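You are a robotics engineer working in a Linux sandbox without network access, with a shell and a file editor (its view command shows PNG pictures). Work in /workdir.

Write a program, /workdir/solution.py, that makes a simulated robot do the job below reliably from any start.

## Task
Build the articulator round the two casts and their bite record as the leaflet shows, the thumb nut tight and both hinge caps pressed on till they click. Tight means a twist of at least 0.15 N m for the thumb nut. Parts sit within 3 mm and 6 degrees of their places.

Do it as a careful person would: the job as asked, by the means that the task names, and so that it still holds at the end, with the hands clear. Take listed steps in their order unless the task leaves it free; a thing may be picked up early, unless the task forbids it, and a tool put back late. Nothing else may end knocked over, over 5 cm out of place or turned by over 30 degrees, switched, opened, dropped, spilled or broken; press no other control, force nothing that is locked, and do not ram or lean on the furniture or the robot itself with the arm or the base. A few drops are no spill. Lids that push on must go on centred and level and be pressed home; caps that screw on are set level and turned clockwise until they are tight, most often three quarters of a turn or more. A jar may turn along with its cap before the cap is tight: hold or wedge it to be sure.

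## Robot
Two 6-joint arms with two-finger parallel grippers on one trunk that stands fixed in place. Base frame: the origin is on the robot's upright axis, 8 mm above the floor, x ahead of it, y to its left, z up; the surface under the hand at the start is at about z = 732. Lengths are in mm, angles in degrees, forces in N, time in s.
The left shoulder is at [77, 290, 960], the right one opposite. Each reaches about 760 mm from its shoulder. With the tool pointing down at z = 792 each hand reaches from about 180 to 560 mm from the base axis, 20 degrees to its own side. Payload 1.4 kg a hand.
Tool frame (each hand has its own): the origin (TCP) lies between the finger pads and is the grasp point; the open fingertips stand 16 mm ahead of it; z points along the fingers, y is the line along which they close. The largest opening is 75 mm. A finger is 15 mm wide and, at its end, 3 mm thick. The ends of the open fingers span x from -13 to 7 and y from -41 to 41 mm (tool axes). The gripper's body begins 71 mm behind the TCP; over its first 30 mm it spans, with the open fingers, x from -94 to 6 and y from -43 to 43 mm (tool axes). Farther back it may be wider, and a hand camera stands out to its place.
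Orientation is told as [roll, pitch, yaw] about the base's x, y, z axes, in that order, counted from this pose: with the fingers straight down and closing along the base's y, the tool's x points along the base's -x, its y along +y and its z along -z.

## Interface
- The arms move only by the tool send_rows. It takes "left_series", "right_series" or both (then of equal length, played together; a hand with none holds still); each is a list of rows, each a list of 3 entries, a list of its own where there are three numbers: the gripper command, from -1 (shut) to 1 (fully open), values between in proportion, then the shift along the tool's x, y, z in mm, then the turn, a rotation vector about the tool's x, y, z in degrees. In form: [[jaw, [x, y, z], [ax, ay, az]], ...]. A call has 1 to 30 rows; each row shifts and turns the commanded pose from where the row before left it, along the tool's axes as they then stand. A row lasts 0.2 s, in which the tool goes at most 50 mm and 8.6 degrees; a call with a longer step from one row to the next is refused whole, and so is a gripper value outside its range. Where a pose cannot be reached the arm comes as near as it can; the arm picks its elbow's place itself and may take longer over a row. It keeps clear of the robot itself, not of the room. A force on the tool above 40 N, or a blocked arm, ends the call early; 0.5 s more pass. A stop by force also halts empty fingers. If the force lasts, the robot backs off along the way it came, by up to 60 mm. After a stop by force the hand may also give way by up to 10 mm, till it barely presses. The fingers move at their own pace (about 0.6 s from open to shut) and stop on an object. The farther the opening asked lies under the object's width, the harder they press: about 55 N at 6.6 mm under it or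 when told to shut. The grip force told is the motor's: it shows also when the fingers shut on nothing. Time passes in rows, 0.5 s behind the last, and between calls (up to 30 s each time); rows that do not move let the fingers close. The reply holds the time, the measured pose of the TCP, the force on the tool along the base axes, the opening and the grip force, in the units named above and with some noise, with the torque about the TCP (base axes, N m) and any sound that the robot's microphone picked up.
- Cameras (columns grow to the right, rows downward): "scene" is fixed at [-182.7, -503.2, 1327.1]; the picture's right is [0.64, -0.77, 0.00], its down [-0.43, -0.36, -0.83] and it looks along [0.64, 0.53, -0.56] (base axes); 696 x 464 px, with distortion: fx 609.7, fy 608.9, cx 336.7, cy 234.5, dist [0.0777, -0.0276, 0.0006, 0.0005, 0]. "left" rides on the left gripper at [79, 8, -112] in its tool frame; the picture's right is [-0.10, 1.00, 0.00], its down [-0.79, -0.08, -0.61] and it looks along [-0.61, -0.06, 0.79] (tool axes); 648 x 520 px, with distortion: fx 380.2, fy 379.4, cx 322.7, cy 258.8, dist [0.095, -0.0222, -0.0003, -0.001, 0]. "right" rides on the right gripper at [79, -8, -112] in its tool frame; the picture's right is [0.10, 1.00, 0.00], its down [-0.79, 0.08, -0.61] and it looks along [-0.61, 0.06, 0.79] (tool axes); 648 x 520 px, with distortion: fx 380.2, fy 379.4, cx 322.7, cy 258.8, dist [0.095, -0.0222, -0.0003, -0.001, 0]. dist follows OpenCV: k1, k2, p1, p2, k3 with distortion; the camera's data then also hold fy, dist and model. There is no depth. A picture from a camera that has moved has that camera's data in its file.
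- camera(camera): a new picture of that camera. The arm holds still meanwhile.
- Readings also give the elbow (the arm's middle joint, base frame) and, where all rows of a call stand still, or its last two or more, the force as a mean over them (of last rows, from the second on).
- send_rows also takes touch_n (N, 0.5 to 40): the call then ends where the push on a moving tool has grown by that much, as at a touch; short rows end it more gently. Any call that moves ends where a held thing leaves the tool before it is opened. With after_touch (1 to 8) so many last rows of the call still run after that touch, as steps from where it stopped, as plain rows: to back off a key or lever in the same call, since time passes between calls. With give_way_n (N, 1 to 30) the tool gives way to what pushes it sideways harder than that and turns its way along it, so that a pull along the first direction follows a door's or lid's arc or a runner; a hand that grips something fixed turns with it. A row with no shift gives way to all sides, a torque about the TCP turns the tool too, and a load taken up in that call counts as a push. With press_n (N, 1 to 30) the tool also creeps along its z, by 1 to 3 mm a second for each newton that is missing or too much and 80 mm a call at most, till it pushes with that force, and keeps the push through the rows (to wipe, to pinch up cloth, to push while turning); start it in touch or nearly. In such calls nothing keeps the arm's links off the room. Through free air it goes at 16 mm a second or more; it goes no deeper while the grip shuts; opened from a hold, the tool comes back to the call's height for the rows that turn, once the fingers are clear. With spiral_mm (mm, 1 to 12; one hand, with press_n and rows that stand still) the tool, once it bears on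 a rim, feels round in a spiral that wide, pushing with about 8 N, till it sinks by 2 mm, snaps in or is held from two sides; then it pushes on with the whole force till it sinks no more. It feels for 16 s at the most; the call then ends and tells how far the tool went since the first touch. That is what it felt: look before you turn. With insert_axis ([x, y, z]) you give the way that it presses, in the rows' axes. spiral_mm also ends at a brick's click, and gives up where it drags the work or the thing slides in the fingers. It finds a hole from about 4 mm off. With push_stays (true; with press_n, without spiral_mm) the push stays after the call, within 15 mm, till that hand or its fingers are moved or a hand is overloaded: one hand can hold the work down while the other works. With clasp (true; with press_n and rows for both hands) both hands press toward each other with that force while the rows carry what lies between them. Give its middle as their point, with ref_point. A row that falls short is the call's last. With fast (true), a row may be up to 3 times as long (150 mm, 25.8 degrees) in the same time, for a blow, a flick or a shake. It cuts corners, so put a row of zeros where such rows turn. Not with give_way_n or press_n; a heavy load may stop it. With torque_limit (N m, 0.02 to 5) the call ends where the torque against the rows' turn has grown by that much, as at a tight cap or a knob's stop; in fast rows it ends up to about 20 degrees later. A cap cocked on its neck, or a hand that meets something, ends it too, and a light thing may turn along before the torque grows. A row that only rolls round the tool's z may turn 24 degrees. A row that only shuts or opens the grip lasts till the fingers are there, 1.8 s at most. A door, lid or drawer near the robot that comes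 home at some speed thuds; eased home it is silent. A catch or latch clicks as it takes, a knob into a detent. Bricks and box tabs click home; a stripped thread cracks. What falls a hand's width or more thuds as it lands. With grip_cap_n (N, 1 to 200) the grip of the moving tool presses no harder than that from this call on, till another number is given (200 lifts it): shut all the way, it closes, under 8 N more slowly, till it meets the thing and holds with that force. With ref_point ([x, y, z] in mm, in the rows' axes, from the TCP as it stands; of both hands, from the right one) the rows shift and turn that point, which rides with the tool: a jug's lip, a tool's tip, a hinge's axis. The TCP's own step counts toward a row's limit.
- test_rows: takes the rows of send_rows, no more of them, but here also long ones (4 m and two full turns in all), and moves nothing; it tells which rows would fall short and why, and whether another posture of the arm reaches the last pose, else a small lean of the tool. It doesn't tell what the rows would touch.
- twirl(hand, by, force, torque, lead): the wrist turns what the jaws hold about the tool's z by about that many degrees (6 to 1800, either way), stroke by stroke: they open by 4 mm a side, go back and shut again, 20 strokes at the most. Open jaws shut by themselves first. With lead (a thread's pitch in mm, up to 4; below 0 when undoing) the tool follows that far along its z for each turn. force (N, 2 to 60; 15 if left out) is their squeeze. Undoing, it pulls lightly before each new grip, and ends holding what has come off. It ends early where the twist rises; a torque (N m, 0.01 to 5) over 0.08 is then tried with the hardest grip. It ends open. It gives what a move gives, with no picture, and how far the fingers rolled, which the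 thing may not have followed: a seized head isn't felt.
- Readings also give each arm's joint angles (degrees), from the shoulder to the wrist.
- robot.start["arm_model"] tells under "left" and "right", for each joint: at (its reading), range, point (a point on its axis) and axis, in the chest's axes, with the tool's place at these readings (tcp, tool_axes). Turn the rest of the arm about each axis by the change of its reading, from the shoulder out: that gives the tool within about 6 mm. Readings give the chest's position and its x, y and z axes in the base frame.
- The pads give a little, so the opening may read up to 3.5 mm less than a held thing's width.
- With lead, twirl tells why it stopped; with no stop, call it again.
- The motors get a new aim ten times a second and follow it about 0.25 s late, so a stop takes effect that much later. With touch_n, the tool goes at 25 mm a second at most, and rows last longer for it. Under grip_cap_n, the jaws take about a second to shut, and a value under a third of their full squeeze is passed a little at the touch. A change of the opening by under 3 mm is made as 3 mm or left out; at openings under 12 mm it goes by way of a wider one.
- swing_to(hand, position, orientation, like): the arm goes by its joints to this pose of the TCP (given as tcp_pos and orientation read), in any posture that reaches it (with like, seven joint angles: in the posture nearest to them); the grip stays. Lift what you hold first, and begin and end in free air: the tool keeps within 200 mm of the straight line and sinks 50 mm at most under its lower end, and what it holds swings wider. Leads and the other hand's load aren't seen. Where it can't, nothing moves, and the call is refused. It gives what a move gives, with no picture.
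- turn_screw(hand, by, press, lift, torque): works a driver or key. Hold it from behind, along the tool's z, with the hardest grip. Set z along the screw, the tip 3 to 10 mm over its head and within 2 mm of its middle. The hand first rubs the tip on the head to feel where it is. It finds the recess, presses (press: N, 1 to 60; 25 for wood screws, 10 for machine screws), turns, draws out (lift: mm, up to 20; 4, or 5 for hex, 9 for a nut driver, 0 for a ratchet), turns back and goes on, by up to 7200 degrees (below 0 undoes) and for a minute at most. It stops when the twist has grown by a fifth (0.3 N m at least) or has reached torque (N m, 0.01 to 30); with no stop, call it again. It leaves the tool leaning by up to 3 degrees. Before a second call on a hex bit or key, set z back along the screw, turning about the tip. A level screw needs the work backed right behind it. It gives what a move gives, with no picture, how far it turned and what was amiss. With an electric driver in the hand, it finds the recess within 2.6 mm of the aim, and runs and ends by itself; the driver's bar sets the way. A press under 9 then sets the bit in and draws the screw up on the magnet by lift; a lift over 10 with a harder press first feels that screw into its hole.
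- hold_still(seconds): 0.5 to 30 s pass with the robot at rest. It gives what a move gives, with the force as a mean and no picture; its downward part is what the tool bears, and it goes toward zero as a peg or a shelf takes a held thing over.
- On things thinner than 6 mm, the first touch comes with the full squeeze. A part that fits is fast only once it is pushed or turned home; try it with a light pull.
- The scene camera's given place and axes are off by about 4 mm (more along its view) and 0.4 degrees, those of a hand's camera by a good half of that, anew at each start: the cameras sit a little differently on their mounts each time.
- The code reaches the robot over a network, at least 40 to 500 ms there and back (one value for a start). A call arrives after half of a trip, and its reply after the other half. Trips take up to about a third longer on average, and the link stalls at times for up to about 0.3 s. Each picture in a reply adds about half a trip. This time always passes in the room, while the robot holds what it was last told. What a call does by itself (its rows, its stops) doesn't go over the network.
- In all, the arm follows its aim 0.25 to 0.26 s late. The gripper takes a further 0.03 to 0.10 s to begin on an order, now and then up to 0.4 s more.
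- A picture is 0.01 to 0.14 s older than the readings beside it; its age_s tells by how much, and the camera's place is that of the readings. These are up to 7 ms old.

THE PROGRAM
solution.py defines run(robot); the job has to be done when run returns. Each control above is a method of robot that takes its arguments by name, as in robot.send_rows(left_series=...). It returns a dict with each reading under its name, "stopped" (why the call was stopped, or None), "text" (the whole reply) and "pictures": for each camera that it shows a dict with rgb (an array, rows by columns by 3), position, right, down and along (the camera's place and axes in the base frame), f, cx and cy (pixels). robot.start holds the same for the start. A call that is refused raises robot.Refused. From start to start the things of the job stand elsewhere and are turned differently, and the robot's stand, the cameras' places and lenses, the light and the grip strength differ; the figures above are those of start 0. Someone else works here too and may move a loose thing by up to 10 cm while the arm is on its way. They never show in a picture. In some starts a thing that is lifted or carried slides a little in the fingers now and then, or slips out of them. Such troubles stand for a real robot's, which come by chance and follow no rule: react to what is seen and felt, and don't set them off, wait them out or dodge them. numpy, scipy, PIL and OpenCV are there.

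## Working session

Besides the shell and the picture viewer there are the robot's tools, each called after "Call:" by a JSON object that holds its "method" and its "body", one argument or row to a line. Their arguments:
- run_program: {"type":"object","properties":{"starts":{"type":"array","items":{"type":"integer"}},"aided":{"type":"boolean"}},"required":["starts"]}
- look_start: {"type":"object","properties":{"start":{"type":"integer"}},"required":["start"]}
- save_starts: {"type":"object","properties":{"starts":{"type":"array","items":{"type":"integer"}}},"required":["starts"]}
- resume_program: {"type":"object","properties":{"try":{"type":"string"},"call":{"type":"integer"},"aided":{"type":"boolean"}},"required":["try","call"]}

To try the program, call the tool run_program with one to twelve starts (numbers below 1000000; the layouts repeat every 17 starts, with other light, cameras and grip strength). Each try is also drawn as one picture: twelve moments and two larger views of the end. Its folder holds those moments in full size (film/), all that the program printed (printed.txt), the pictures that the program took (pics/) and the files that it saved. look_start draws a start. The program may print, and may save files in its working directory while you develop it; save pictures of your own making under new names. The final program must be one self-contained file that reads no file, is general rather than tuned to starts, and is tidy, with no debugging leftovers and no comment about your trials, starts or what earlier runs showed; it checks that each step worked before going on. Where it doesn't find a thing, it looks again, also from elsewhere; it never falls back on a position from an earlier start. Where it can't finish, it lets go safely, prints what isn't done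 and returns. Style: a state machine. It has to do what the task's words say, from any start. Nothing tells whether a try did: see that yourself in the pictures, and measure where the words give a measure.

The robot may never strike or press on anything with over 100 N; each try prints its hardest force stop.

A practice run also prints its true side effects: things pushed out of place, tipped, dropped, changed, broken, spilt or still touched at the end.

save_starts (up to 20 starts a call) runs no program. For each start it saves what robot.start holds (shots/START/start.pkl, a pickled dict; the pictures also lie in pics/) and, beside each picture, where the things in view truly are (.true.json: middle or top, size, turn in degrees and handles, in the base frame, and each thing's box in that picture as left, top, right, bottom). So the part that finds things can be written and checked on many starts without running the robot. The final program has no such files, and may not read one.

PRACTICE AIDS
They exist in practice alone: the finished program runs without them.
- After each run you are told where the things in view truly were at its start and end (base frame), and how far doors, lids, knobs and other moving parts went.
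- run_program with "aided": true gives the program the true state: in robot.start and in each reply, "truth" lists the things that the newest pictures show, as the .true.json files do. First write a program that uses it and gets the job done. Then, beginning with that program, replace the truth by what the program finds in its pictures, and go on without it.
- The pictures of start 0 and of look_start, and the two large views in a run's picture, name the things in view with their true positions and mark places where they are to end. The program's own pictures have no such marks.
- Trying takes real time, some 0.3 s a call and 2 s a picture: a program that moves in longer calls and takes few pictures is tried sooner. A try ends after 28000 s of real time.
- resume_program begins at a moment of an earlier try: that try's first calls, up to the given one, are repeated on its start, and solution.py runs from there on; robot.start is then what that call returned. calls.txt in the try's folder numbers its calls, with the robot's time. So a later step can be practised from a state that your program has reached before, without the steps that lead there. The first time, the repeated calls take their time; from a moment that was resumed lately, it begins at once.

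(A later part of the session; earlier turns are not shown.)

```bash
cd /workdir && cat src/a_geometry.py src/b_shape.py src/c_parts.py
```

```text
import collections
import functools
import itertools
import re
from dataclasses import dataclass, replace

import cv2
import numpy as np
from scipy.spatial import ConvexHull
from scipy.spatial.distance import cdist
from scipy.spatial.transform import Rotation

# ---------------------------------------------------------------------------
# Poses are 4 x 4 matrices in mm; angles are in degrees, twists in mm and rad
# ---------------------------------------------------------------------------

UP = np.array([0.0, 0.0, 1.0])
DOWNWARD = np.diag([-1.0, 1.0, -1.0])


def rot(axis, degrees):
    c, s = np.cos(np.radians(degrees)), np.sin(np.radians(degrees))
    if axis == "x":
        return np.array([[1, 0, 0], [0, c, -s], [0, s, c]])
    if axis == "y":
        return np.array([[c, 0, s], [0, 1, 0], [-s, 0, c]])
    return np.array([[c, -s, 0], [s, c, 0], [0, 0, 1]])


def pose(position=(0, 0, 0), rotation=None):
    out = np.eye(4)
    out[:3, 3] = position
    if rotation is not None:
        out[:3, :3] = rotation
    return out


def upright(x, y, z, yaw=0.0):
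    return pose((x, y, z), rot("z", yaw))


def inverse(a):
    return pose(-a[:3, :3].T @ a[:3, 3], a[:3, :3].T)


def apply(a, points):
    return np.asarray(points, float) @ a[:3, :3].T + a[:3, 3]


def shifted(a, shift):
    return pose(a[:3, 3] + shift, a[:3, :3])


def from_twist(twist):
    return pose(twist[:3], cv2.Rodrigues(np.asarray(twist[3:], float))[0])


def to_twist(a):
    r = a[:3, :3]
    axis = np.array([r[2, 1] - r[1, 2], r[0, 2] - r[2, 0], r[1, 0] - r[0, 1]]) / 2
    sine, cosine = np.linalg.norm(axis), (np.trace(r) - 1) / 2
    if cosine < -0.9:
        return np.r_[a[:3, 3], Rotation.from_matrix(r).as_rotvec()]
    return np.concatenate([a[:3, 3], axis * (np.arctan2(sine, cosine) / max(sine, 1e-12))])


def skew(v):
    return np.array([[0, -v[2], v[1]], [v[2], 0, -v[0]], [-v[1], v[0], 0]])


def adjoint(a):
    """Carries a twist from the frame a into the frame that a is given in."""
    out = np.zeros((6, 6))
    out[:3, :3] = out[3:, 3:] = a[:3, :3]
    out[:3, 3:] = skew(a[:3, 3]) @ a[:3, :3]
    return out


def spread(mm, degrees):
    """Covariance of a twist from its standard deviations."""
    return np.diag(np.r_[np.ones(3) * mm, np.radians(np.ones(3) * degrees)] ** 2)


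def yaw_of(a):
    return np.degrees(np.arctan2(a[1, 0] - a[0, 1], a[0, 0] + a[1, 1]))


def tilt_of(a):
    return np.degrees(np.arccos(np.clip(a[2, 2], -1, 1)))


def wrap(degrees, period=360.0):
    return (degrees + period / 2) % period - period / 2


def norm(v):
    return np.linalg.norm(v, axis=-1)


def unit(v):
    return v / np.maximum(np.linalg.norm(v, axis=-1, keepdims=True), 1e-9)


# ---------------------------------------------------------------------------
# Shapes: unions of convex solids, with the edges that a camera can see
# ---------------------------------------------------------------------------

def rectangle(x0, x1, half_y, y=0.0):
    return np.array([[x0, y - half_y], [x1, y - half_y], [x1, y + half_y], [x0, y + half_y]], float)


def circle(radius, x=0.0, y=0.0, n=32):
    angles = np.arange(n) * 2 * np.pi / n
    return np.c_[x + radius * np.cos(angles), y + radius * np.sin(angles)]


def mirrored(half):
    """An outline from its left half, given from the rear to the front."""
    return np.array(list(half) + [(x, -y) for x, y in reversed(half) if y], float)


def halfspaces(points):
    return np.unique(ConvexHull(points).equations.round(5), axis=0)


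def hidden(solids, eye, points, slack=0.4):
    """Which points have one of the convex solids between them and the eye."""
    out = np.zeros(len(points), bool)
    rays = points - eye
    for planes in solids:
        start = planes[:, :3] @ eye + planes[:, 3] + slack
        rate = rays @ planes[:, :3].T
        rate[np.abs(rate) < 1e-9] = 1e-9
        t = -start / rate
        enter = np.where(rate < 0, t, 0).max(1)
        out |= enter < np.where(rate > 0, t, 1).min(1).clip(None, 1)
    return out


class Shape:
    def __init__(self, spacing=2.0, colour=None):
        self.spacing, self.colour = spacing, colour
        self.solids, self.corners = [], []
        self.samples = np.zeros((0, 16))

    def edge(self, a, b, n1, n2, radius, crease, weight, sunk=0.0):
        """Samples of an edge between two faces, rounded off by the radius, perhaps sunk into a solid."""
        length = norm(b - a)
        count = max(1, int(round((length - 2) / self.spacing)))
        margin = min(1.0 / length, 0.5)
        along = margin + (1 - 2 * margin) * (np.arange(count) + 0.5) / count
        core = a + along[:, None] * (b - a) - radius * (n1 + n2) / (1 + n1 @ n2)
        weight *= min(1.0, length / count / self.spacing)
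        rest = np.r_[(b - a) / length, n1, n2, radius, crease * weight, weight, sunk]
        self.samples = np.vstack([self.samples, np.c_[core, np.tile(rest, (count, 1))]])

    def solid(self, points):
        self.solids.append(halfspaces(points))
        self.corners.append(np.asarray(points, float))
        return self

    def prism(self, outline, z0, z1, radius=0.0, top=1.0, side=1.0, foot=1.0, crease=0.3, at=np.eye(4)):
        """An upright prism; top, side and foot are the weights of those edges."""
        n, axes = len(outline), at[:3, :3]
        low, high = (apply(at, np.c_[outline, np.full(n, z)]) for z in (z0, z1))
        normals = np.cross(unit(np.roll(low, -1, 0) - low), axes[:, 2])
        for i in range(n):
            j = (i + 1) % n
            if top:
                self.edge(high[i], high[j], axes[:, 2], normals[i], radius, crease, top)
            if foot:
                self.edge(low[i], low[j], -axes[:, 2], normals[i], radius, crease, foot)
            if side:
                sharp = normals[i - 1] @ normals[i] < 0.9
                self.edge(low[i], high[i], normals[i - 1], normals[i], radius * sharp, crease * sharp, side)
        return self.solid(np.vstack([low, high]))

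    def hole(self, outline, z, weight=0.5, sunk=0.0):
        rim = np.c_[outline, np.full(len(outline), z - sunk)]
        for a, b in zip(rim, np.roll(rim, -1, 0)):
            self.edge(a, b, UP, np.cross(UP, unit(b - a)), 0.0, 1.0, weight, sunk)
        return self

    def contour(self, points, outward, toward, weight=1.0):
        """A line that is an outline for any eye lying roughly in the direction toward."""
            side = unit(np.cross(b - a, toward))
            side *= np.sign(side @ outward)
            front = unit(np.cross(side, b - a))
            self.edge(a, b, unit(front + 0.1 * side), unit(0.1 * side - front), 0.0, 0.0, weight)
        return self

    def box(self):
        corners = np.vstack(self.corners)
        return np.array([corners.min(0), corners.max(0)])

    @property
    def middle(self):
        return self.box.mean(0)

    def radius(self):
        return norm(np.vstack(self.corners) - self.middle).max()

    def skin(self):
        """Some points all over the shape."""
        points = np.vstack(self.corners + [self.samples[:, :3]])
        return points[np.unique(np.round(points / 8), axis=0, return_index=True)[1]]

    def seen_from(self, eye):
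        """Points, outward directions and weights of the edges seen from the eye."""
        s = self.samples
        to_eye = unit(eye - s[:, :3])
        facing1, facing2 = (s[:, 6:9] * to_eye).sum(1), (s[:, 9:12] * to_eye).sum(1)
        contour = facing1 * facing2 < 0
        weight = np.where(contour, s[:, 14], s[:, 13] * (np.minimum(facing1, facing2) > 0.2))
        keep = weight > 0
        s, to_eye, contour, weight = s[keep], to_eye[keep], contour[keep], weight[keep]
        middle = unit(s[:, 6:9] + s[:, 9:12])
        across = unit(np.cross(s[:, 3:6], to_eye))
        across *= np.where((across * middle).sum(1) < 0, -1, 1)[:, None]
        points = s[:, :3] + s[:, 12:13] * np.where(contour[:, None], across, middle)
        lifted = points + (0.3 + 0.5 * s[:, 12:13]) * middle + 1.5 * to_eye + s[:, 15:] * UP
        keep = ~hidden(self.solids, eye, lifted, 0.05)
        return points[keep], s[keep, 3:6], across[keep], weight[keep], contour[keep]


# ---------------------------------------------------------------------------
# The gripper
# ---------------------------------------------------------------------------

FINGER_OUTER = np.array([(6.0, 2.8, 14.3), (6.16, 7.53, -12.72), (6.4, 23.14, -50.6)])
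FINGER_INNER = np.array([(5.4, 0.03, 14.46), (-5.13, 0.0, 14.52), (-18.7, 0.08, -0.82), (-45.8, 1.96, -30.6)])
FINGER_SECTIONS = ((15, -5.3, 0, 2.8), (-13, -30, 0.5, 7.5), (-55, -69, 2, 25), (-70, -84, 2, 25))


def finger_outlines(gap):
    shape = Shape(1.5)
    for side in (1, -1):
        outer, inner = ((line + [0, gap / 2, 0]) * [1, side, 1] for line in (FINGER_OUTER, FINGER_INNER))
        toward = unit(np.array([79, -side * gap / 2, -100.0]))
        tip = np.array([outer[0] + [0, 0.6 * side, 0.58], inner[0] + [0, -0.6 * side, 0.58]])
        shape.contour(outer, [0, side, 0], toward).contour(tip, UP, toward, 3).contour(inner, [0, -side, 0], toward)
    return shape


@functools.lru_cache(maxsize=None)
def gripper_shape(gap):
    shape = Shape()
    for side in (1, -1):
        for pair in zip(FINGER_SECTIONS, FINGER_SECTIONS[1:]):
            shape.solid([(x, side * (gap / 2 + y), z) for z, back, *ys in pair for x in (6.2, back) for y in ys])
    return shape.solid(list(itertools.product((-94, 6), (-50, 50), (-100, -67))))


# ---------------------------------------------------------------------------
# The parts. Each has its origin under its middle, x toward the hinge, z up
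# ---------------------------------------------------------------------------

CAST = mirrored([(28.5, 29), (-1.5, 29), (-22.5, 19), (-28.5, 0)])
TEETH_OUTSIDE = mirrored([(18, 26.9), (0, 23.2), (-14, 17.7), (-20.7, 8), (-22.3, 0)])
TEETH_INSIDE = mirrored([(17, 15), (0, 11), (-10, 8), (-15, 4), (-17, 0)])
UNSEEN = dict(top=0, side=0, foot=0)


def frame_shape():
    shape = Shape(3).prism(rectangle(47.6, 84, 74), 3.2, 28, 1.9, foot=0.7)
    shape.prism(rectangle(-30, 48.6, 36), 3.2, 18.3, 1.9, foot=0.7)
    shape.prism(rectangle(-84, -29, 20), 3.2, 18.4, 1.9, foot=0.7)
    shape.hole(rectangle(-12.3, 29.3, 16.45), 18.3, 0.3, 1.6).hole(circle(9.7, -63.1), 18.4, 0.3, 1.7)
    for y in (55.1, -55.1):
        shape.hole(rectangle(57.5, 74.1, 6.5, y), 28, 0.3, 1.5)
    return shape


def incisal_table_shape():
    shape = Shape().prism(circle(15), 7, 22, 1).prism(circle(9, n=12), 0, 7, **UNSEEN)
    return shape.hole(circle(7.9), 22, 0.3).hole(circle(4.9), 22, 0.3, 3.2)


def plate_shape():
    shape = Shape(2, "blue").prism(rectangle(-27, 27, 27), 8, 20, 1.7).prism(rectangle(-20, 20, 16), 0, 8, **UNSEEN)
    return shape.hole(rectangle(-18.7, 18.7, 14.5), 20, 0.3, 1.8)


def lower_cast_shape():
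    shape = Shape(2, "yellow").prism(CAST, 8, 23.4, 0.5, crease=0.5).prism(rectangle(-18, 18, 14), 0, 8, **UNSEEN)
    for a, b, c, d in zip(TEETH_OUTSIDE, TEETH_OUTSIDE[1:], TEETH_INSIDE, TEETH_INSIDE[1:]):
        shape.solid([(*corner, z) for corner in (a, b, c, d) for z in (23.4, 39.1)])
        a, b = np.r_[a, 39.1], np.r_[b, 39.1]
        shape.edge(a, b, UP, np.cross(unit(b - a), UP), 2.6, 0, 0.3)
    return shape


def record_shape():
    outline = mirrored([(24, 31.4), (-0.3, 27.1), (-17, 18.2), (-23.9, 7.3)])
    return Shape(2, "purple").prism(outline, 0, 11, 0.1, crease=0.2)


def upper_cast_shape():
    shape = Shape(2, "green").prism(CAST, 16.5, 36, 0.5, crease=0.5).prism(TEETH_OUTSIDE, 0, 16.5, **UNSEEN)
    shape.prism(circle(2.95, 0.6, n=16), 46, 59.6, foot=0, top=0.3, side=0.3)
    return shape.prism(circle(3, 19.6, n=16), 41.6, 42.6, foot=0, side=0, top=0.2, crease=1)


def post_shape():
    shape = Shape().prism(rectangle(-11, 11, 9), 20, 96, 1.3, crease=0.5, foot=0.5)
    shape.prism(rectangle(-8, 8, 6), 0, 20, 0.5, top=0, side=0.5, foot=0.3)
    angles = np.linspace(-1.05, 1.05, 8)
    for side in (1, -1):
        shape.prism(side * 9 * np.c_[np.cos(angles), np.sin(angles)], 96, 112, foot=0, top=0.3, side=0.6)
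    return shape


def arm_shape():
    shape = Shape().prism(rectangle(-75, 60, 13), 0.6, 12, 1.6, foot=0.5, crease=0.5)
    shape.prism(rectangle(59.2, 75, 45), 0, 12, 1.6, foot=0.5, crease=0.5)
    for ends in ((45, 67), (-67, -45)):
        shape.prism(circle(3.8, n=16), *ends, top=0.3, side=0.3, foot=0.3, crease=0, at=pose((67, 0, 6), rot("x", -90)))
    for radius, x in ((3.85, 29), (3.85, 10), (4.5, -61.7)):
        shape.hole(circle(radius, x, n=16), 12, 1.5)
    return shape


def nut_shape():
    return Shape().prism(circle(12.3), 0, 13.3).hole(circle(11.35), 14.4).hole(circle(3.15, n=16), 14.4, 1)


def pin_shape():
    shape = Shape().prism(circle(8.9), 94, 114, 0.8, crease=0)
    return shape.prism(circle(4, n=16), 0, 95, top=0, foot=0, side=0.7)


def leaflet_shape():
    board = pose((-96, 0, 2), rot("y", -60))
    shape = Shape(8).prism(rectangle(0, 297, 210), -3.5, 0, crease=0, at=board)
    lines = [[(x, -201, 0), (x, 201, 0)] for x in (7.5, 93, 180, 266.5)]
    lines += [[(7.5, y, 0), (266.5, y, 0)] for y in (-201, -101, 0, 101, 201)]
    for line in lines:
        shape.contour(apply(board, line), [1, 1, 1], board[:3, 2], 0.5)
    return shape.prism(rectangle(-90, 96, 200), 0, 3, **UNSEEN)


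@dataclass(frozen=True)
class Grip:
    """The fingers close across the part, turned by yaw, at x, with their tips at the height low."""
    width: float
    low: float
    x: float = 0.0
    yaw: float = 0.0
    cost: float = 0.0


def both_ways(*grips):
    return tuple(replace(grip, yaw=grip.yaw + turn) for grip in grips for turn in (0, 180))


@dataclass(frozen=True, eq=False)
class Kind:
    shape: Shape
    colour: str = None
    period: float = 360.0       # the turn after which it looks the same; ROUND for any turn
    grips: tuple = ()
    squeeze: float = 25.0       # N
    mouth: float = 8.0          # how far above its seat it first meets what takes it
    lead: tuple = (0, 0, 0)     # the point of it that goes in first
    proud: float = 3.5          # how far above its seat it may stand when it is let go


ROUND = 15.0
FRAME = Kind(frame_shape(), "black")
LEAFLET = Kind(leaflet_shape())
STAND = Kind(Shape(3, "wood").prism(rectangle(-25, 25, 75), 0.2, 30, 1.5), "wood", 180)
INCISAL_TABLE = Kind(incisal_table_shape(), "white", ROUND, (Grip(30, 10),), mouth=7)
PLATE = Kind(plate_shape(), "blue", 180, (Grip(54, 10.5), Grip(54, 10.5, yaw=90, cost=0.3)))
LOWER_CAST = Kind(lower_cast_shape(), "yellow", 360, both_ways(Grip(58, 11, x=7), Grip(57, 11, yaw=90, cost=1)), 35)
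RECORD = Kind(record_shape(), "purple", 360,
              both_ways(Grip(48, 2.2, yaw=90), Grip(59, 2.2, x=8, cost=1)), 15, 3.5, proud=1.8)
UPPER_CAST = Kind(upper_cast_shape(), "green", 360,
                  both_ways(Grip(58, 20, x=7), Grip(57, 20, yaw=90, cost=1)), 35, 3.5, proud=1.8)
POST = Kind(post_shape(), None, 180, (Grip(18, 72), Grip(22, 72, yaw=90)), 40, 20, proud=8)
ARM = Kind(arm_shape(), None, 360, both_ways(Grip(26, 2.5, x=19)), 50, 24, (10, 0, 0), 3.2)
NUT = Kind(nut_shape(), "brass", ROUND, (Grip(24, 3),), 35, 12, proud=8.5)
CAP = Kind(Shape(2, "red").prism(circle(13.9), 0, 14.9, 0.6, crease=0), "red", ROUND, (Grip(27, 3.5),), 30, 8, proud=4.2)
PIN = Kind(pin_shape(), None, ROUND, (Grip(18, 97),), 35, 88, proud=5)

# The leaflet's steps: each part's name and kind, its seat on the frame, and what it goes onto.
STEPS = (
    ("incisal table", INCISAL_TABLE, (-63, 0, 10.3), "frame"),
    ("mounting plate", PLATE, (8.8, 0, 10), "frame"),
    ("lower cast", LOWER_CAST, (8.5, 0, 22), "mounting plate"),
    ("bite record", RECORD, (7, 0, 58.5), "lower cast"),
    ("upper cast", UPPER_CAST, (8.5, 0, 65.5), "bite record"),
    ("left post", POST, (66, 55, 8), "frame"),
    ("right post", POST, (66, -55, 8), "frame"),
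    ("arm", ARM, (-1, 0, 102), "upper cast"),
    ("thumb nut", NUT, (9, 0, 114), "upper cast"),
    ("left cap", CAP, (66, 55, 115.3), "left post"),
    ("right cap", CAP, (66, -55, 115.3), "right post"),
    ("incisal pin", PIN, (-63, 0, 26), "arm"),
)
IN_STAND = {"left post": (0, 50, 10), "right post": (0, -50, 10), "incisal pin": (0, 0, 5)}
```

```bash
cd /workdir && cat src/d_view.py src/e_kinematics.py src/f_belief.py
```

```text
# ---------------------------------------------------------------------------
# Pictures, and fitting a shape's edges to them
# ---------------------------------------------------------------------------

HUES = {"blue": (220, 16, 0.45, 1), "yellow": (42, 12, 0.33, 0.66), "purple": (288, 24, 0.33, 1),
        "green": (122, 38, 0.15, 0.5), "red": (3, 12, 0.5, 1), "brass": (40, 12, 0.62, 1), "wood": (29, 8, 0.38, 0.7)}
VIVID = (2.2 * np.eye(3) - 1.2 / 3).astype(np.float32)
EDGE_VARIANCE = 4.0
SEARCH_PAD = 100


def ramp(values, zero, one):
    return np.clip((values - zero) / (one - zero), 0, 1)


def padded(image, value):
    return cv2.copyMakeBorder(image, *[SEARCH_PAD] * 4, cv2.BORDER_CONSTANT, value=value)


def edge_maps(image):
    """How clearly an edge runs through each pixel, for eight directions."""
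    smooth = cv2.GaussianBlur(cv2.transform(image, VIVID), (0, 0), 0.8)
    total = np.ones((1, 3))
    dx, dy = (cv2.Sobel(smooth, cv2.CV_32F, *d) for d in ((1, 0), (0, 1)))
    xx, xy, yy = (cv2.transform(product, total) for product in (dx * dx, dx * dy, dy * dy))
    strength = xx + yy + 3 * (16 + 0.027 * cv2.transform(smooth, total)) ** 2
    cosine, sine, maps = (xx - yy) / strength, 2 * xy / strength, []
    for angle in np.arange(8) * np.pi / 4:
        aligned = np.maximum(cv2.addWeighted(cosine, np.cos(angle), sine, np.sin(angle), 0), 0)
        maps.append(padded(cv2.blur(cv2.dilate(aligned * aligned * aligned, np.ones((3, 3))), (3, 3)), 0.2))
    return maps


def direction_bins(normals):
    return np.round(np.arctan2(normals[:, 1], normals[:, 0]) / np.pi * 8).astype(int) % 8


class View:
    """One picture. All points are in the camera's own axes."""

    def __init__(self, picture):
        self.rgb = np.ascontiguousarray(picture["rgb"])
        self.height, self.width = self.rgb.shape[:2]
        self.focal = np.array([picture["f"], picture.get("fy", picture["f"])])
        self.centre = np.array([picture["cx"], picture["cy"]])
        self.dist = np.array(picture.get("dist", np.zeros(5)), float)
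        axes = np.column_stack([picture[k] for k in ("right", "down", "along")])
        self.told = pose(picture["position"], Rotation.from_matrix(axes).as_matrix())
        self.image = cv2.GaussianBlur(self.rgb.astype(np.float32), (0, 0), 0.6)
        self.colours = {}

    def tones(self):
        """Hue, saturation and brightness, with the bench as the neutral colour of brightness 1."""
        pixels = self.image[::6, ::6].reshape(-1, 3)
        plain = pixels[(pixels.min(1) > 0.75 * pixels.max(1)) & (pixels[:, 1] > 0.6 * np.percentile(pixels, 85))]
        bench = np.median(plain if len(plain) > 50 else pixels, 0) + 1
        return cv2.split(cv2.cvtColor(cv2.GaussianBlur(self.image, (0, 0), 0.6) / bench, cv2.COLOR_RGB2HSV))

    def colour(self, name):
        """How well each pixel matches a colour, from 0 to 1."""
        if name not in self.colours:
            hue, saturation, brightness = self.tones
            if name == "black":
                match = ramp(brightness, 0.6, 0.4) * ramp(saturation * brightness, 0.16, 0.08)
            elif name == "white":
                match = ramp(brightness, 1.0, 1.3) * ramp(saturation, 0.35, 0.25)
            else:
                middle, width, least, most = HUES[name]
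                match = (ramp(np.abs(wrap(hue - middle)), 1.5 * width, 0.7 * width) * ramp(brightness, 0.15, 0.3)
                         * ramp(saturation, 0.6 * least, least) * ramp(saturation, most + 0.12, most))
            self.colours[name] = match.astype(np.float32)
        return self.colours[name]

    def edges(self):
        return edge_maps(self.image)

    def project(self, points):
        x, y = (points[..., i] / np.maximum(points[..., 2], 1.0) for i in (0, 1))
        k1, k2, p1, p2 = self.dist[:4]
        r2 = np.minimum(x * x + y * y, 2.0)
        gain = 1 + k1 * r2 + k2 * r2 * r2
        return np.stack([x * gain + 2 * p1 * x * y + p2 * (r2 + 2 * x * x),
                         y * gain + p1 * (r2 + 2 * y * y) + 2 * p2 * x * y], -1) * self.focal + self.centre

    def rays(self, pixels):
        flat = ((np.asarray(pixels, float) - self.centre) / self.focal).reshape(-1, 1, 2)
        flat = cv2.undistortPoints(flat, np.eye(3), self.dist).reshape(-1, 2)
        return unit(np.c_[flat, np.ones(len(flat))])

    def inside(self, pixels, margin=4):
        return ((pixels > margin) & (pixels < np.array([self.width, self.height]) - 1 - margin)).all(-1)

    def sample(self, pixels, image=None):
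        image = self.image if image is None else image
        return cv2.remap(image, pixels.astype(np.float32), None, cv2.INTER_LINEAR, borderMode=cv2.BORDER_REPLICATE)


class Outline:
    """The edges of a shape as they should show in a view, and the steps of colour found across them."""

    def __init__(self, view, shape, at, screens=(), reach=6):
        points, tangents, outward, weight, contour = shape.seen_from(inverse(at)[:3, 3])
        placed = apply(at, points)
        self.whole = weight[contour].sum()
        keep = view.inside(view.project(placed)) & (placed[:, 2] > 20)
        beside = placed + 0.008 * placed[:, 2:] * (outward @ at[:3, :3].T)
        tested = np.vstack([placed - 1.5 * unit(placed), beside - 3.5 * unit(beside)])
        keep &= ~hidden(screens, np.zeros(3), tested).reshape(2, -1).any(0)
        self.view, self.points, self.weight, self.contour = view, points[keep], weight[keep], contour[keep]
        self.pixels = view.project(placed[keep])
        along = view.project(apply(at, self.points + 0.5 * tangents[keep])) - self.pixels
        self.normals = unit(along)[:, ::-1] * [1, -1]
        out = view.project(apply(at, self.points + 0.5 * outward[keep])) - self.pixels
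        self.normals *= np.where((self.normals * out).sum(1) < 0, -1, 1)[:, None]
        self.length = norm(along) * 2 * shape.spacing
        if reach and len(self.points) > 8:
            self.find_steps(unit(along), reach, shape.colour)

    def find_steps(self, along, reach, colour):
        offsets = np.arange(-reach - 2, reach + 2.01, 0.5)
        line = self.pixels[:, None] + offsets[:, None] * self.normals[:, None]
        profile = sum(self.view.sample(line + k * along[:, None]) for k in (-1.5, 0, 1.5)) / 3
        step = norm((profile[:, 4:] - profile[:, :-4]) @ VIVID)
        before, here, after = step[:, :-2], step[:, 1:-1], step[:, 2:]
        peak = (here >= before) & (here > after)
        where = offsets[3:-3] + 0.25 * (after - before) / np.maximum(2 * here - before - after, 1e-6)
        contrast = here / (5.0 + 0.02 * profile[:, 3:-3].mean(2))
        strength = np.where(peak, np.clip(contrast - 0.8, 0, None), 0)
        if colour:
            match = self.view.sample(line, self.view.colour(colour))
            change = np.abs(match[:, 6:] - match[:, :-6])
            strength[self.contour] *= (0.1 + 1.5 * change).clip(0, 1)[self.contour]
        best = np.argsort(-strength, 1)[:, :4]
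        self.strength = np.take_along_axis(strength, best, 1)
        self.steps = np.where(self.strength > 0, np.take_along_axis(where, best, 1), 99.0)

    def misses(self, at, scale):
        """For each sample the distance in pixels to its likeliest step, and how clear that step is."""
        moved = ((self.view.project(apply(at, self.points)) - self.pixels) * self.normals).sum(1)
        miss = self.steps - moved[:, None]
        best = np.argmax(np.sqrt(self.strength) / (1 + (miss / (1.0 + scale)) ** 2) ** 2, 1)[:, None]
        strength = np.take_along_axis(self.strength, best, 1)[:, 0]
        return np.take_along_axis(miss, best, 1)[:, 0], strength ** 2 / (strength ** 2 + 1.0)

    def slopes(self, at):
        """Pixels that each sample moves along its normal per unit twist of the shape."""
        placed = apply(at, self.points)
        here = self.view.project(placed)
        slope = np.stack([((self.view.project(placed + 0.1 * at[:3, i]) - here) * self.normals).sum(1) / 0.1
                          for i in range(3)], 1)
        return np.c_[slope, np.cross(self.points, slope)]

    def variants(self, at, doubt):
        """The pixels that the doubt spans, and poses within it that change the outline's form, not just its place."""
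        root = np.linalg.cholesky(doubt)
        slopes = self.slopes(at) @ root
        warps = slopes - self.normals @ np.linalg.lstsq(self.normals, slopes, rcond=None)[0]
        _, sizes, modes = np.linalg.svd(warps / np.sqrt(len(warps)), full_matrices=False)
        counts = np.minimum(1.3 * sizes[:3], (4, 2, 1)).astype(int)
        steps = np.array(list(itertools.product(*(np.arange(-n, n + 1) * 2 / size for n, size in zip(counts, sizes)))))
        return np.percentile(norm(slopes), 85), [at @ from_twist(root @ (step @ modes[:3])) for step in steps[norm(steps) < 2.7]]


class Fit:
    """A shape's pose in a view, from a guess and that guess's covariance (a twist in the shape's axes)."""

    def __init__(self, view, shape, guess, doubt, screens=(), reach=6, start=None):
        self.at = guess if start is None else start
        self.score = self.seen = self.support = self.merit = 0.0
        self.information, self.pull = np.zeros((6, 6)), np.zeros(6)
        prior = np.linalg.inv(doubt)
        scale = reach / 2
        while True:
            self.outline = outline = Outline(view, shape, self.at, screens, max(3, round(2 * scale)))
            if len(outline.points) <= 8:
                return
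            slopes = outline.slopes(self.at)
            last = scale < 0.8
            for _ in range(5):
                miss, clear = outline.misses(self.at, scale)
                weight = outline.weight * clear * np.minimum(outline.length, 6) / EDGE_VARIANCE
                weight = weight / (1 + (miss / (1.5 * scale)) ** 2) ** 2
                self.information, pull = slopes.T @ (weight[:, None] * slopes), slopes.T @ (weight * miss)
                trust = min(1.0, 1.0 / scale ** 2)
                step = np.linalg.solve(trust * self.information + prior,
                                       trust * pull - prior @ to_twist(inverse(guess) @ self.at))
                self.at = self.at @ from_twist(step)
                self.pull = pull - self.information @ step
                scale = max(0.7, scale * 0.85)
            if last:
                break
        miss, clear = outline.misses(self.at, scale)
        share = outline.weight * outline.contour
        self.seen = share.sum() / outline.whole
        self.support = (share * clear * (np.abs(miss) < 1.3)).sum()
        self.score = self.support / max(share.sum(), 1e-6)
        stray = to_twist(inverse(guess) @ self.at)
        self.merit = np.average(clear / (1 + (miss / 1.3) ** 4), weights=outline.weight) - 0.002 * min(stray @ prior @ stray, 50)


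def screens_of(shape, at):
    """A shape's solids in the axes that its pose is given in."""
    back = inverse(at)
    return [planes @ back for planes in shape.solids]


def search(view, shape, guesses, screens=(), reach=24, colour=None, keep=1):
    """Slides each guess over the picture; gives the best (score, pose) by edges and by colour."""
    maps, pad, found = view.edges, SEARCH_PAD, []
    if colour is not None:
        colour = padded(view.colour(colour), 0.3)
    shifts = np.arange(-reach, reach + 1, 2)
    penalty = 0.05 * (shifts[:, None] ** 2 + shifts ** 2) / reach ** 2

    def window(image, pixel):
        x, y = pixel
        return image[y - reach:y + reach + 1:2, x - reach:x + reach + 1:2]

    for guess in guesses:
        outline = Outline(view, shape, guess, screens, None)
        chosen = np.flatnonzero(outline.contour)
        if len(chosen) < 10:
            continue
        chosen = chosen[::max(1, len(chosen) // 90)]
        pixels, normals, weight = outline.pixels[chosen] + pad, outline.normals[chosen], outline.weight[chosen]
        bins = direction_bins(normals)
        score = sum(w * window(maps[b], p) for w, b, p in zip(weight, bins, np.round(pixels).astype(int)))
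        if colour is not None:
            inner, outer = (np.round(pixels + k * normals).astype(int) for k in (-3, 3))
            score = 0.5 * score + sum(w * (0.5 * window(colour, a) - 0.25 * window(colour, b))
                                      for w, a, b in zip(weight, inner, outer))
        score = score / weight.sum() - penalty
        row, column = np.unravel_index(np.argmax(score), score.shape)
        middle = pixels.mean(0) - pad
        before, after = view.rays([middle, middle + [shifts[column], shifts[row]]])
        found.append((float(score[row, column]), from_twist(np.r_[0, 0, 0, np.cross(before, after)]) @ guess))
    return sorted(found, key=lambda item: -item[0])[:keep]


# ---------------------------------------------------------------------------
# The arms' kinematics
# ---------------------------------------------------------------------------

SIDE = {"left": 1, "right": -1}
SHOULDER = np.array([60.0, 300.0, 960.0])
SHOULDER_OFFSET, UPPER_ARM, FOREARM, ELBOW_OFFSET, WRIST = 20.0, 264.0, 245.0, 60.0, 74.0
TOOL = np.array([44.0, 0.0, 166.3])
JOINT_LOW = np.array([-140, -20, 24, -84, 8, -114])
JOINT_HIGH = np.array([160, 112, 150, 84, 172, 114])


def chain(hand, joints):
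    """A point on each joint's axis, the axes, and the tool's pose."""
    side = SIDE[hand]
    turned = rot("z", -side * joints[0])
    upper, fore, wrist = (turned @ rot("y", angle) for angle in np.cumsum(joints[1:4]))
    tool = wrist @ rot("x", -side * (joints[4] - 90)) @ rot("z", -side * joints[5])
    points = np.cumsum([SHOULDER * [1, side, 1], SHOULDER_OFFSET * turned[:, 0], UPPER_ARM * upper[:, 2],
                        fore @ [-ELBOW_OFFSET, 0, FOREARM], WRIST * wrist[:, 2], np.zeros(3)], 0)
    axes = np.array([-side * UP, *[turned[:, 1]] * 3, -side * wrist[:, 0], -side * tool[:, 2]])
    return points, axes, pose(points[5] + tool @ TOOL, tool)


def forward(hand, joints):
    return chain(hand, joints)[2]


def backward(hand, tool):
    """The joint angles for a pose of the tool; out of reach, the elbow comes out past its limit."""
    side = SIDE[hand]
    x, y, z = tool[:3, 3] - tool[:3, :3] @ TOOL - SHOULDER * [1, side, 1]
    heading = np.arctan2(y, x)
    local = rot("z", -np.degrees(heading)) @ tool[:3, :3]
    pitch = np.arctan2(local[0, 2], local[2, 2]) % (2 * np.pi)
    out, up = np.hypot(x, y) - SHOULDER_OFFSET - WRIST * np.sin(pitch), z - WRIST * np.cos(pitch)
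    fore = np.hypot(FOREARM, ELBOW_OFFSET)
    bend = np.arccos(min(1.0, max(-1.0, (out ** 2 + up ** 2 - UPPER_ARM ** 2 - fore ** 2) / (2 * UPPER_ARM * fore))))
    shoulder = np.arctan2(out, up) - np.arctan2(fore * np.sin(bend), UPPER_ARM + fore * np.cos(bend))
    elbow = bend + np.arctan2(ELBOW_OFFSET, FOREARM)
    return np.degrees([-side * heading, shoulder, elbow, pitch - shoulder - elbow,
                       np.pi / 2 + side * np.arcsin(min(1.0, max(-1.0, local[1, 2]))),
                       -side * np.arctan2(local[1, 0], local[1, 1])])


def leeway(joints):
    return min((joints - JOINT_LOW).min(), (JOINT_HIGH - joints).min())


def levers(joints):
    """How much of the arm's own weight bends each joint, roughly from -1 to 1."""
    upper, fore, wrist = np.radians(np.cumsum(joints[1:4]))
    beyond_elbow = FOREARM * np.sin(fore) - ELBOW_OFFSET * np.cos(fore) + WRIST * np.sin(wrist)
    return np.array([0, (1.3 * UPPER_ARM * np.sin(upper) + beyond_elbow) / 500, beyond_elbow / 250, np.sin(wrist),
                     np.cos(np.radians(joints[4])) * np.cos(wrist), 0])


def joint_torques(hand, joints, force, point):
    """N m at each joint for the tool to exert a force at a point."""
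    points, axes, _ = chain(hand, joints)
    return (np.cross(point - points, force) * axes).sum(1) / 1000


# ---------------------------------------------------------------------------
# What is known: one Kalman filter over the arms' errors and all poses
# ---------------------------------------------------------------------------

class Belief:
    def __init__(self):
        self.slots, self.doubt = {}, np.zeros((0, 0))

    def loosen(self, node, doubt, keep=0.0):
        """Forgets what is known of a node but for the share keep, and adds the doubt."""
        if node not in self.slots:
            self.slots[node] = slice(len(self.doubt), len(self.doubt) + len(doubt))
            self.doubt = np.pad(self.doubt, (0, len(doubt)))
        slot = self.slots[node]
        self.doubt[slot] *= keep
        self.doubt[:, slot] *= keep
        self.doubt[slot, slot] += doubt

    def relation(self, observer, node):
        """The node's pose in the observer's axes, and its slopes with respect to all errors."""
        slopes = np.zeros((6, len(self.doubt)))
        for sign, end in ((1, node), (-1, observer)):
            for link, slope in end.slopes():
                slopes[:, self.slots[link]] += sign * slope
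        placed = node.placed
        return inverse(observer.placed) @ placed, adjoint(inverse(placed)) @ slopes

    def expect(self, observer, node):
        at, slopes = self.relation(observer, node)
        return at, slopes @ self.doubt @ slopes.T

    def learn(self, observer, node, at, information, pull=0.0, floor=0.0):
        total = np.zeros(len(self.doubt))
        for _ in range(2):
            expected, slopes = self.relation(observer, node)
            shared = self.doubt @ slopes.T
            gain = shared @ np.linalg.inv(np.eye(6) + information @ (slopes @ shared + floor))
            step = gain @ (information @ (to_twist(inverse(expected) @ at) + slopes @ total) + pull) - total
            for link, slot in self.slots.items():
                link.correct(step[slot])
            total += step
        self.doubt -= gain @ information @ shared.T
        self.doubt = (self.doubt + self.doubt.T) / 2


class Node:
    """A pose that rides on a parent's pose."""

    def __init__(self, belief, parent, rest, doubt):
        self.belief = belief
        self.attach(parent, rest, doubt)

    def attach(self, parent, rest, doubt):
        self.parent, self.rest = parent, rest
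        self.belief.loosen(self, doubt)

    @property
    def placed(self):
        return self.parent.placed @ self.rest if self.parent else self.rest

    def slopes(self):
        return [(self, adjoint(self.placed))] + (self.parent.slopes() if self.parent else [])

    def correct(self, step):
        self.rest = self.rest @ from_twist(step)


class Errors:
    def __init__(self, belief, values, deviations):
        self.values = np.array(values, float)
        belief.loosen(self, np.diag(np.square(deviations)))

    def correct(self, step):
        self.values += step


JOINT_OFFSET = (0.6, 0.6, 0.8, 2.5, 2.5, 3.0)
JOINT_SAG = np.array([0, 0.2, 0, 0.3, 0, 0])
JOINT_PLAY = np.array([0.12, 0.05, 0.02, 0.03, 0.08, 0.05])
JOINT_WOBBLE = np.array([0.07, 0.08, 0.1, 0.15, 0.15, 0.2])


class Linkage:
    """Where an arm's tool truly is, from the motors' readings."""

    def __init__(self, belief, hand, joints):
        self.belief, self.hand, self.joints, self.play = belief, hand, joints, np.zeros(6)
        self.base = Errors(belief, np.zeros(3), np.full(3, 8.0))
        self.offset = Errors(belief, np.zeros(6), JOINT_OFFSET)
        self.sag = Errors(belief, JOINT_SAG, np.full(6, 0.3))
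        self.wobble = Errors(belief, np.zeros(6), JOINT_WOBBLE)

    def follow(self, joints):
        step = joints - self.joints
        self.joints, self.play = joints, np.clip(self.play - step, -JOINT_PLAY, JOINT_PLAY)
        keep = 0.97 * np.exp(-np.abs(step).sum() / 40)
        self.wobble.values *= keep
        self.belief.loosen(self.wobble, np.diag(JOINT_WOBBLE ** 2) * (1 - keep ** 2), keep)

    def error(self, joints):
        return self.offset.values + self.sag.values * levers(joints) + self.wobble.values + self.play

    def tool_at(self, joints):
        return shifted(forward(self.hand, joints + self.error(joints)), self.base.values)

    def joints_for(self, tool):
        joints = backward(self.hand, shifted(tool, -self.base.values))
        return joints - self.error(joints - self.offset.values)

    @property
    def placed(self):
        return self.tool_at(self.joints)

    def twists(self, joints):
        """The tool's twist in the base's axes for a degree of each joint."""
        points, axes, _ = chain(self.hand, joints + self.error(joints))
        return np.radians(np.c_[np.cross(points + self.base.values, axes), axes].T)

    def slopes(self):
        twists = self.twists(self.joints)
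        return [(self.base, np.eye(6, 3)), (self.offset, twists), (self.wobble, twists),
                (self.sag, twists * levers(self.joints))]
```

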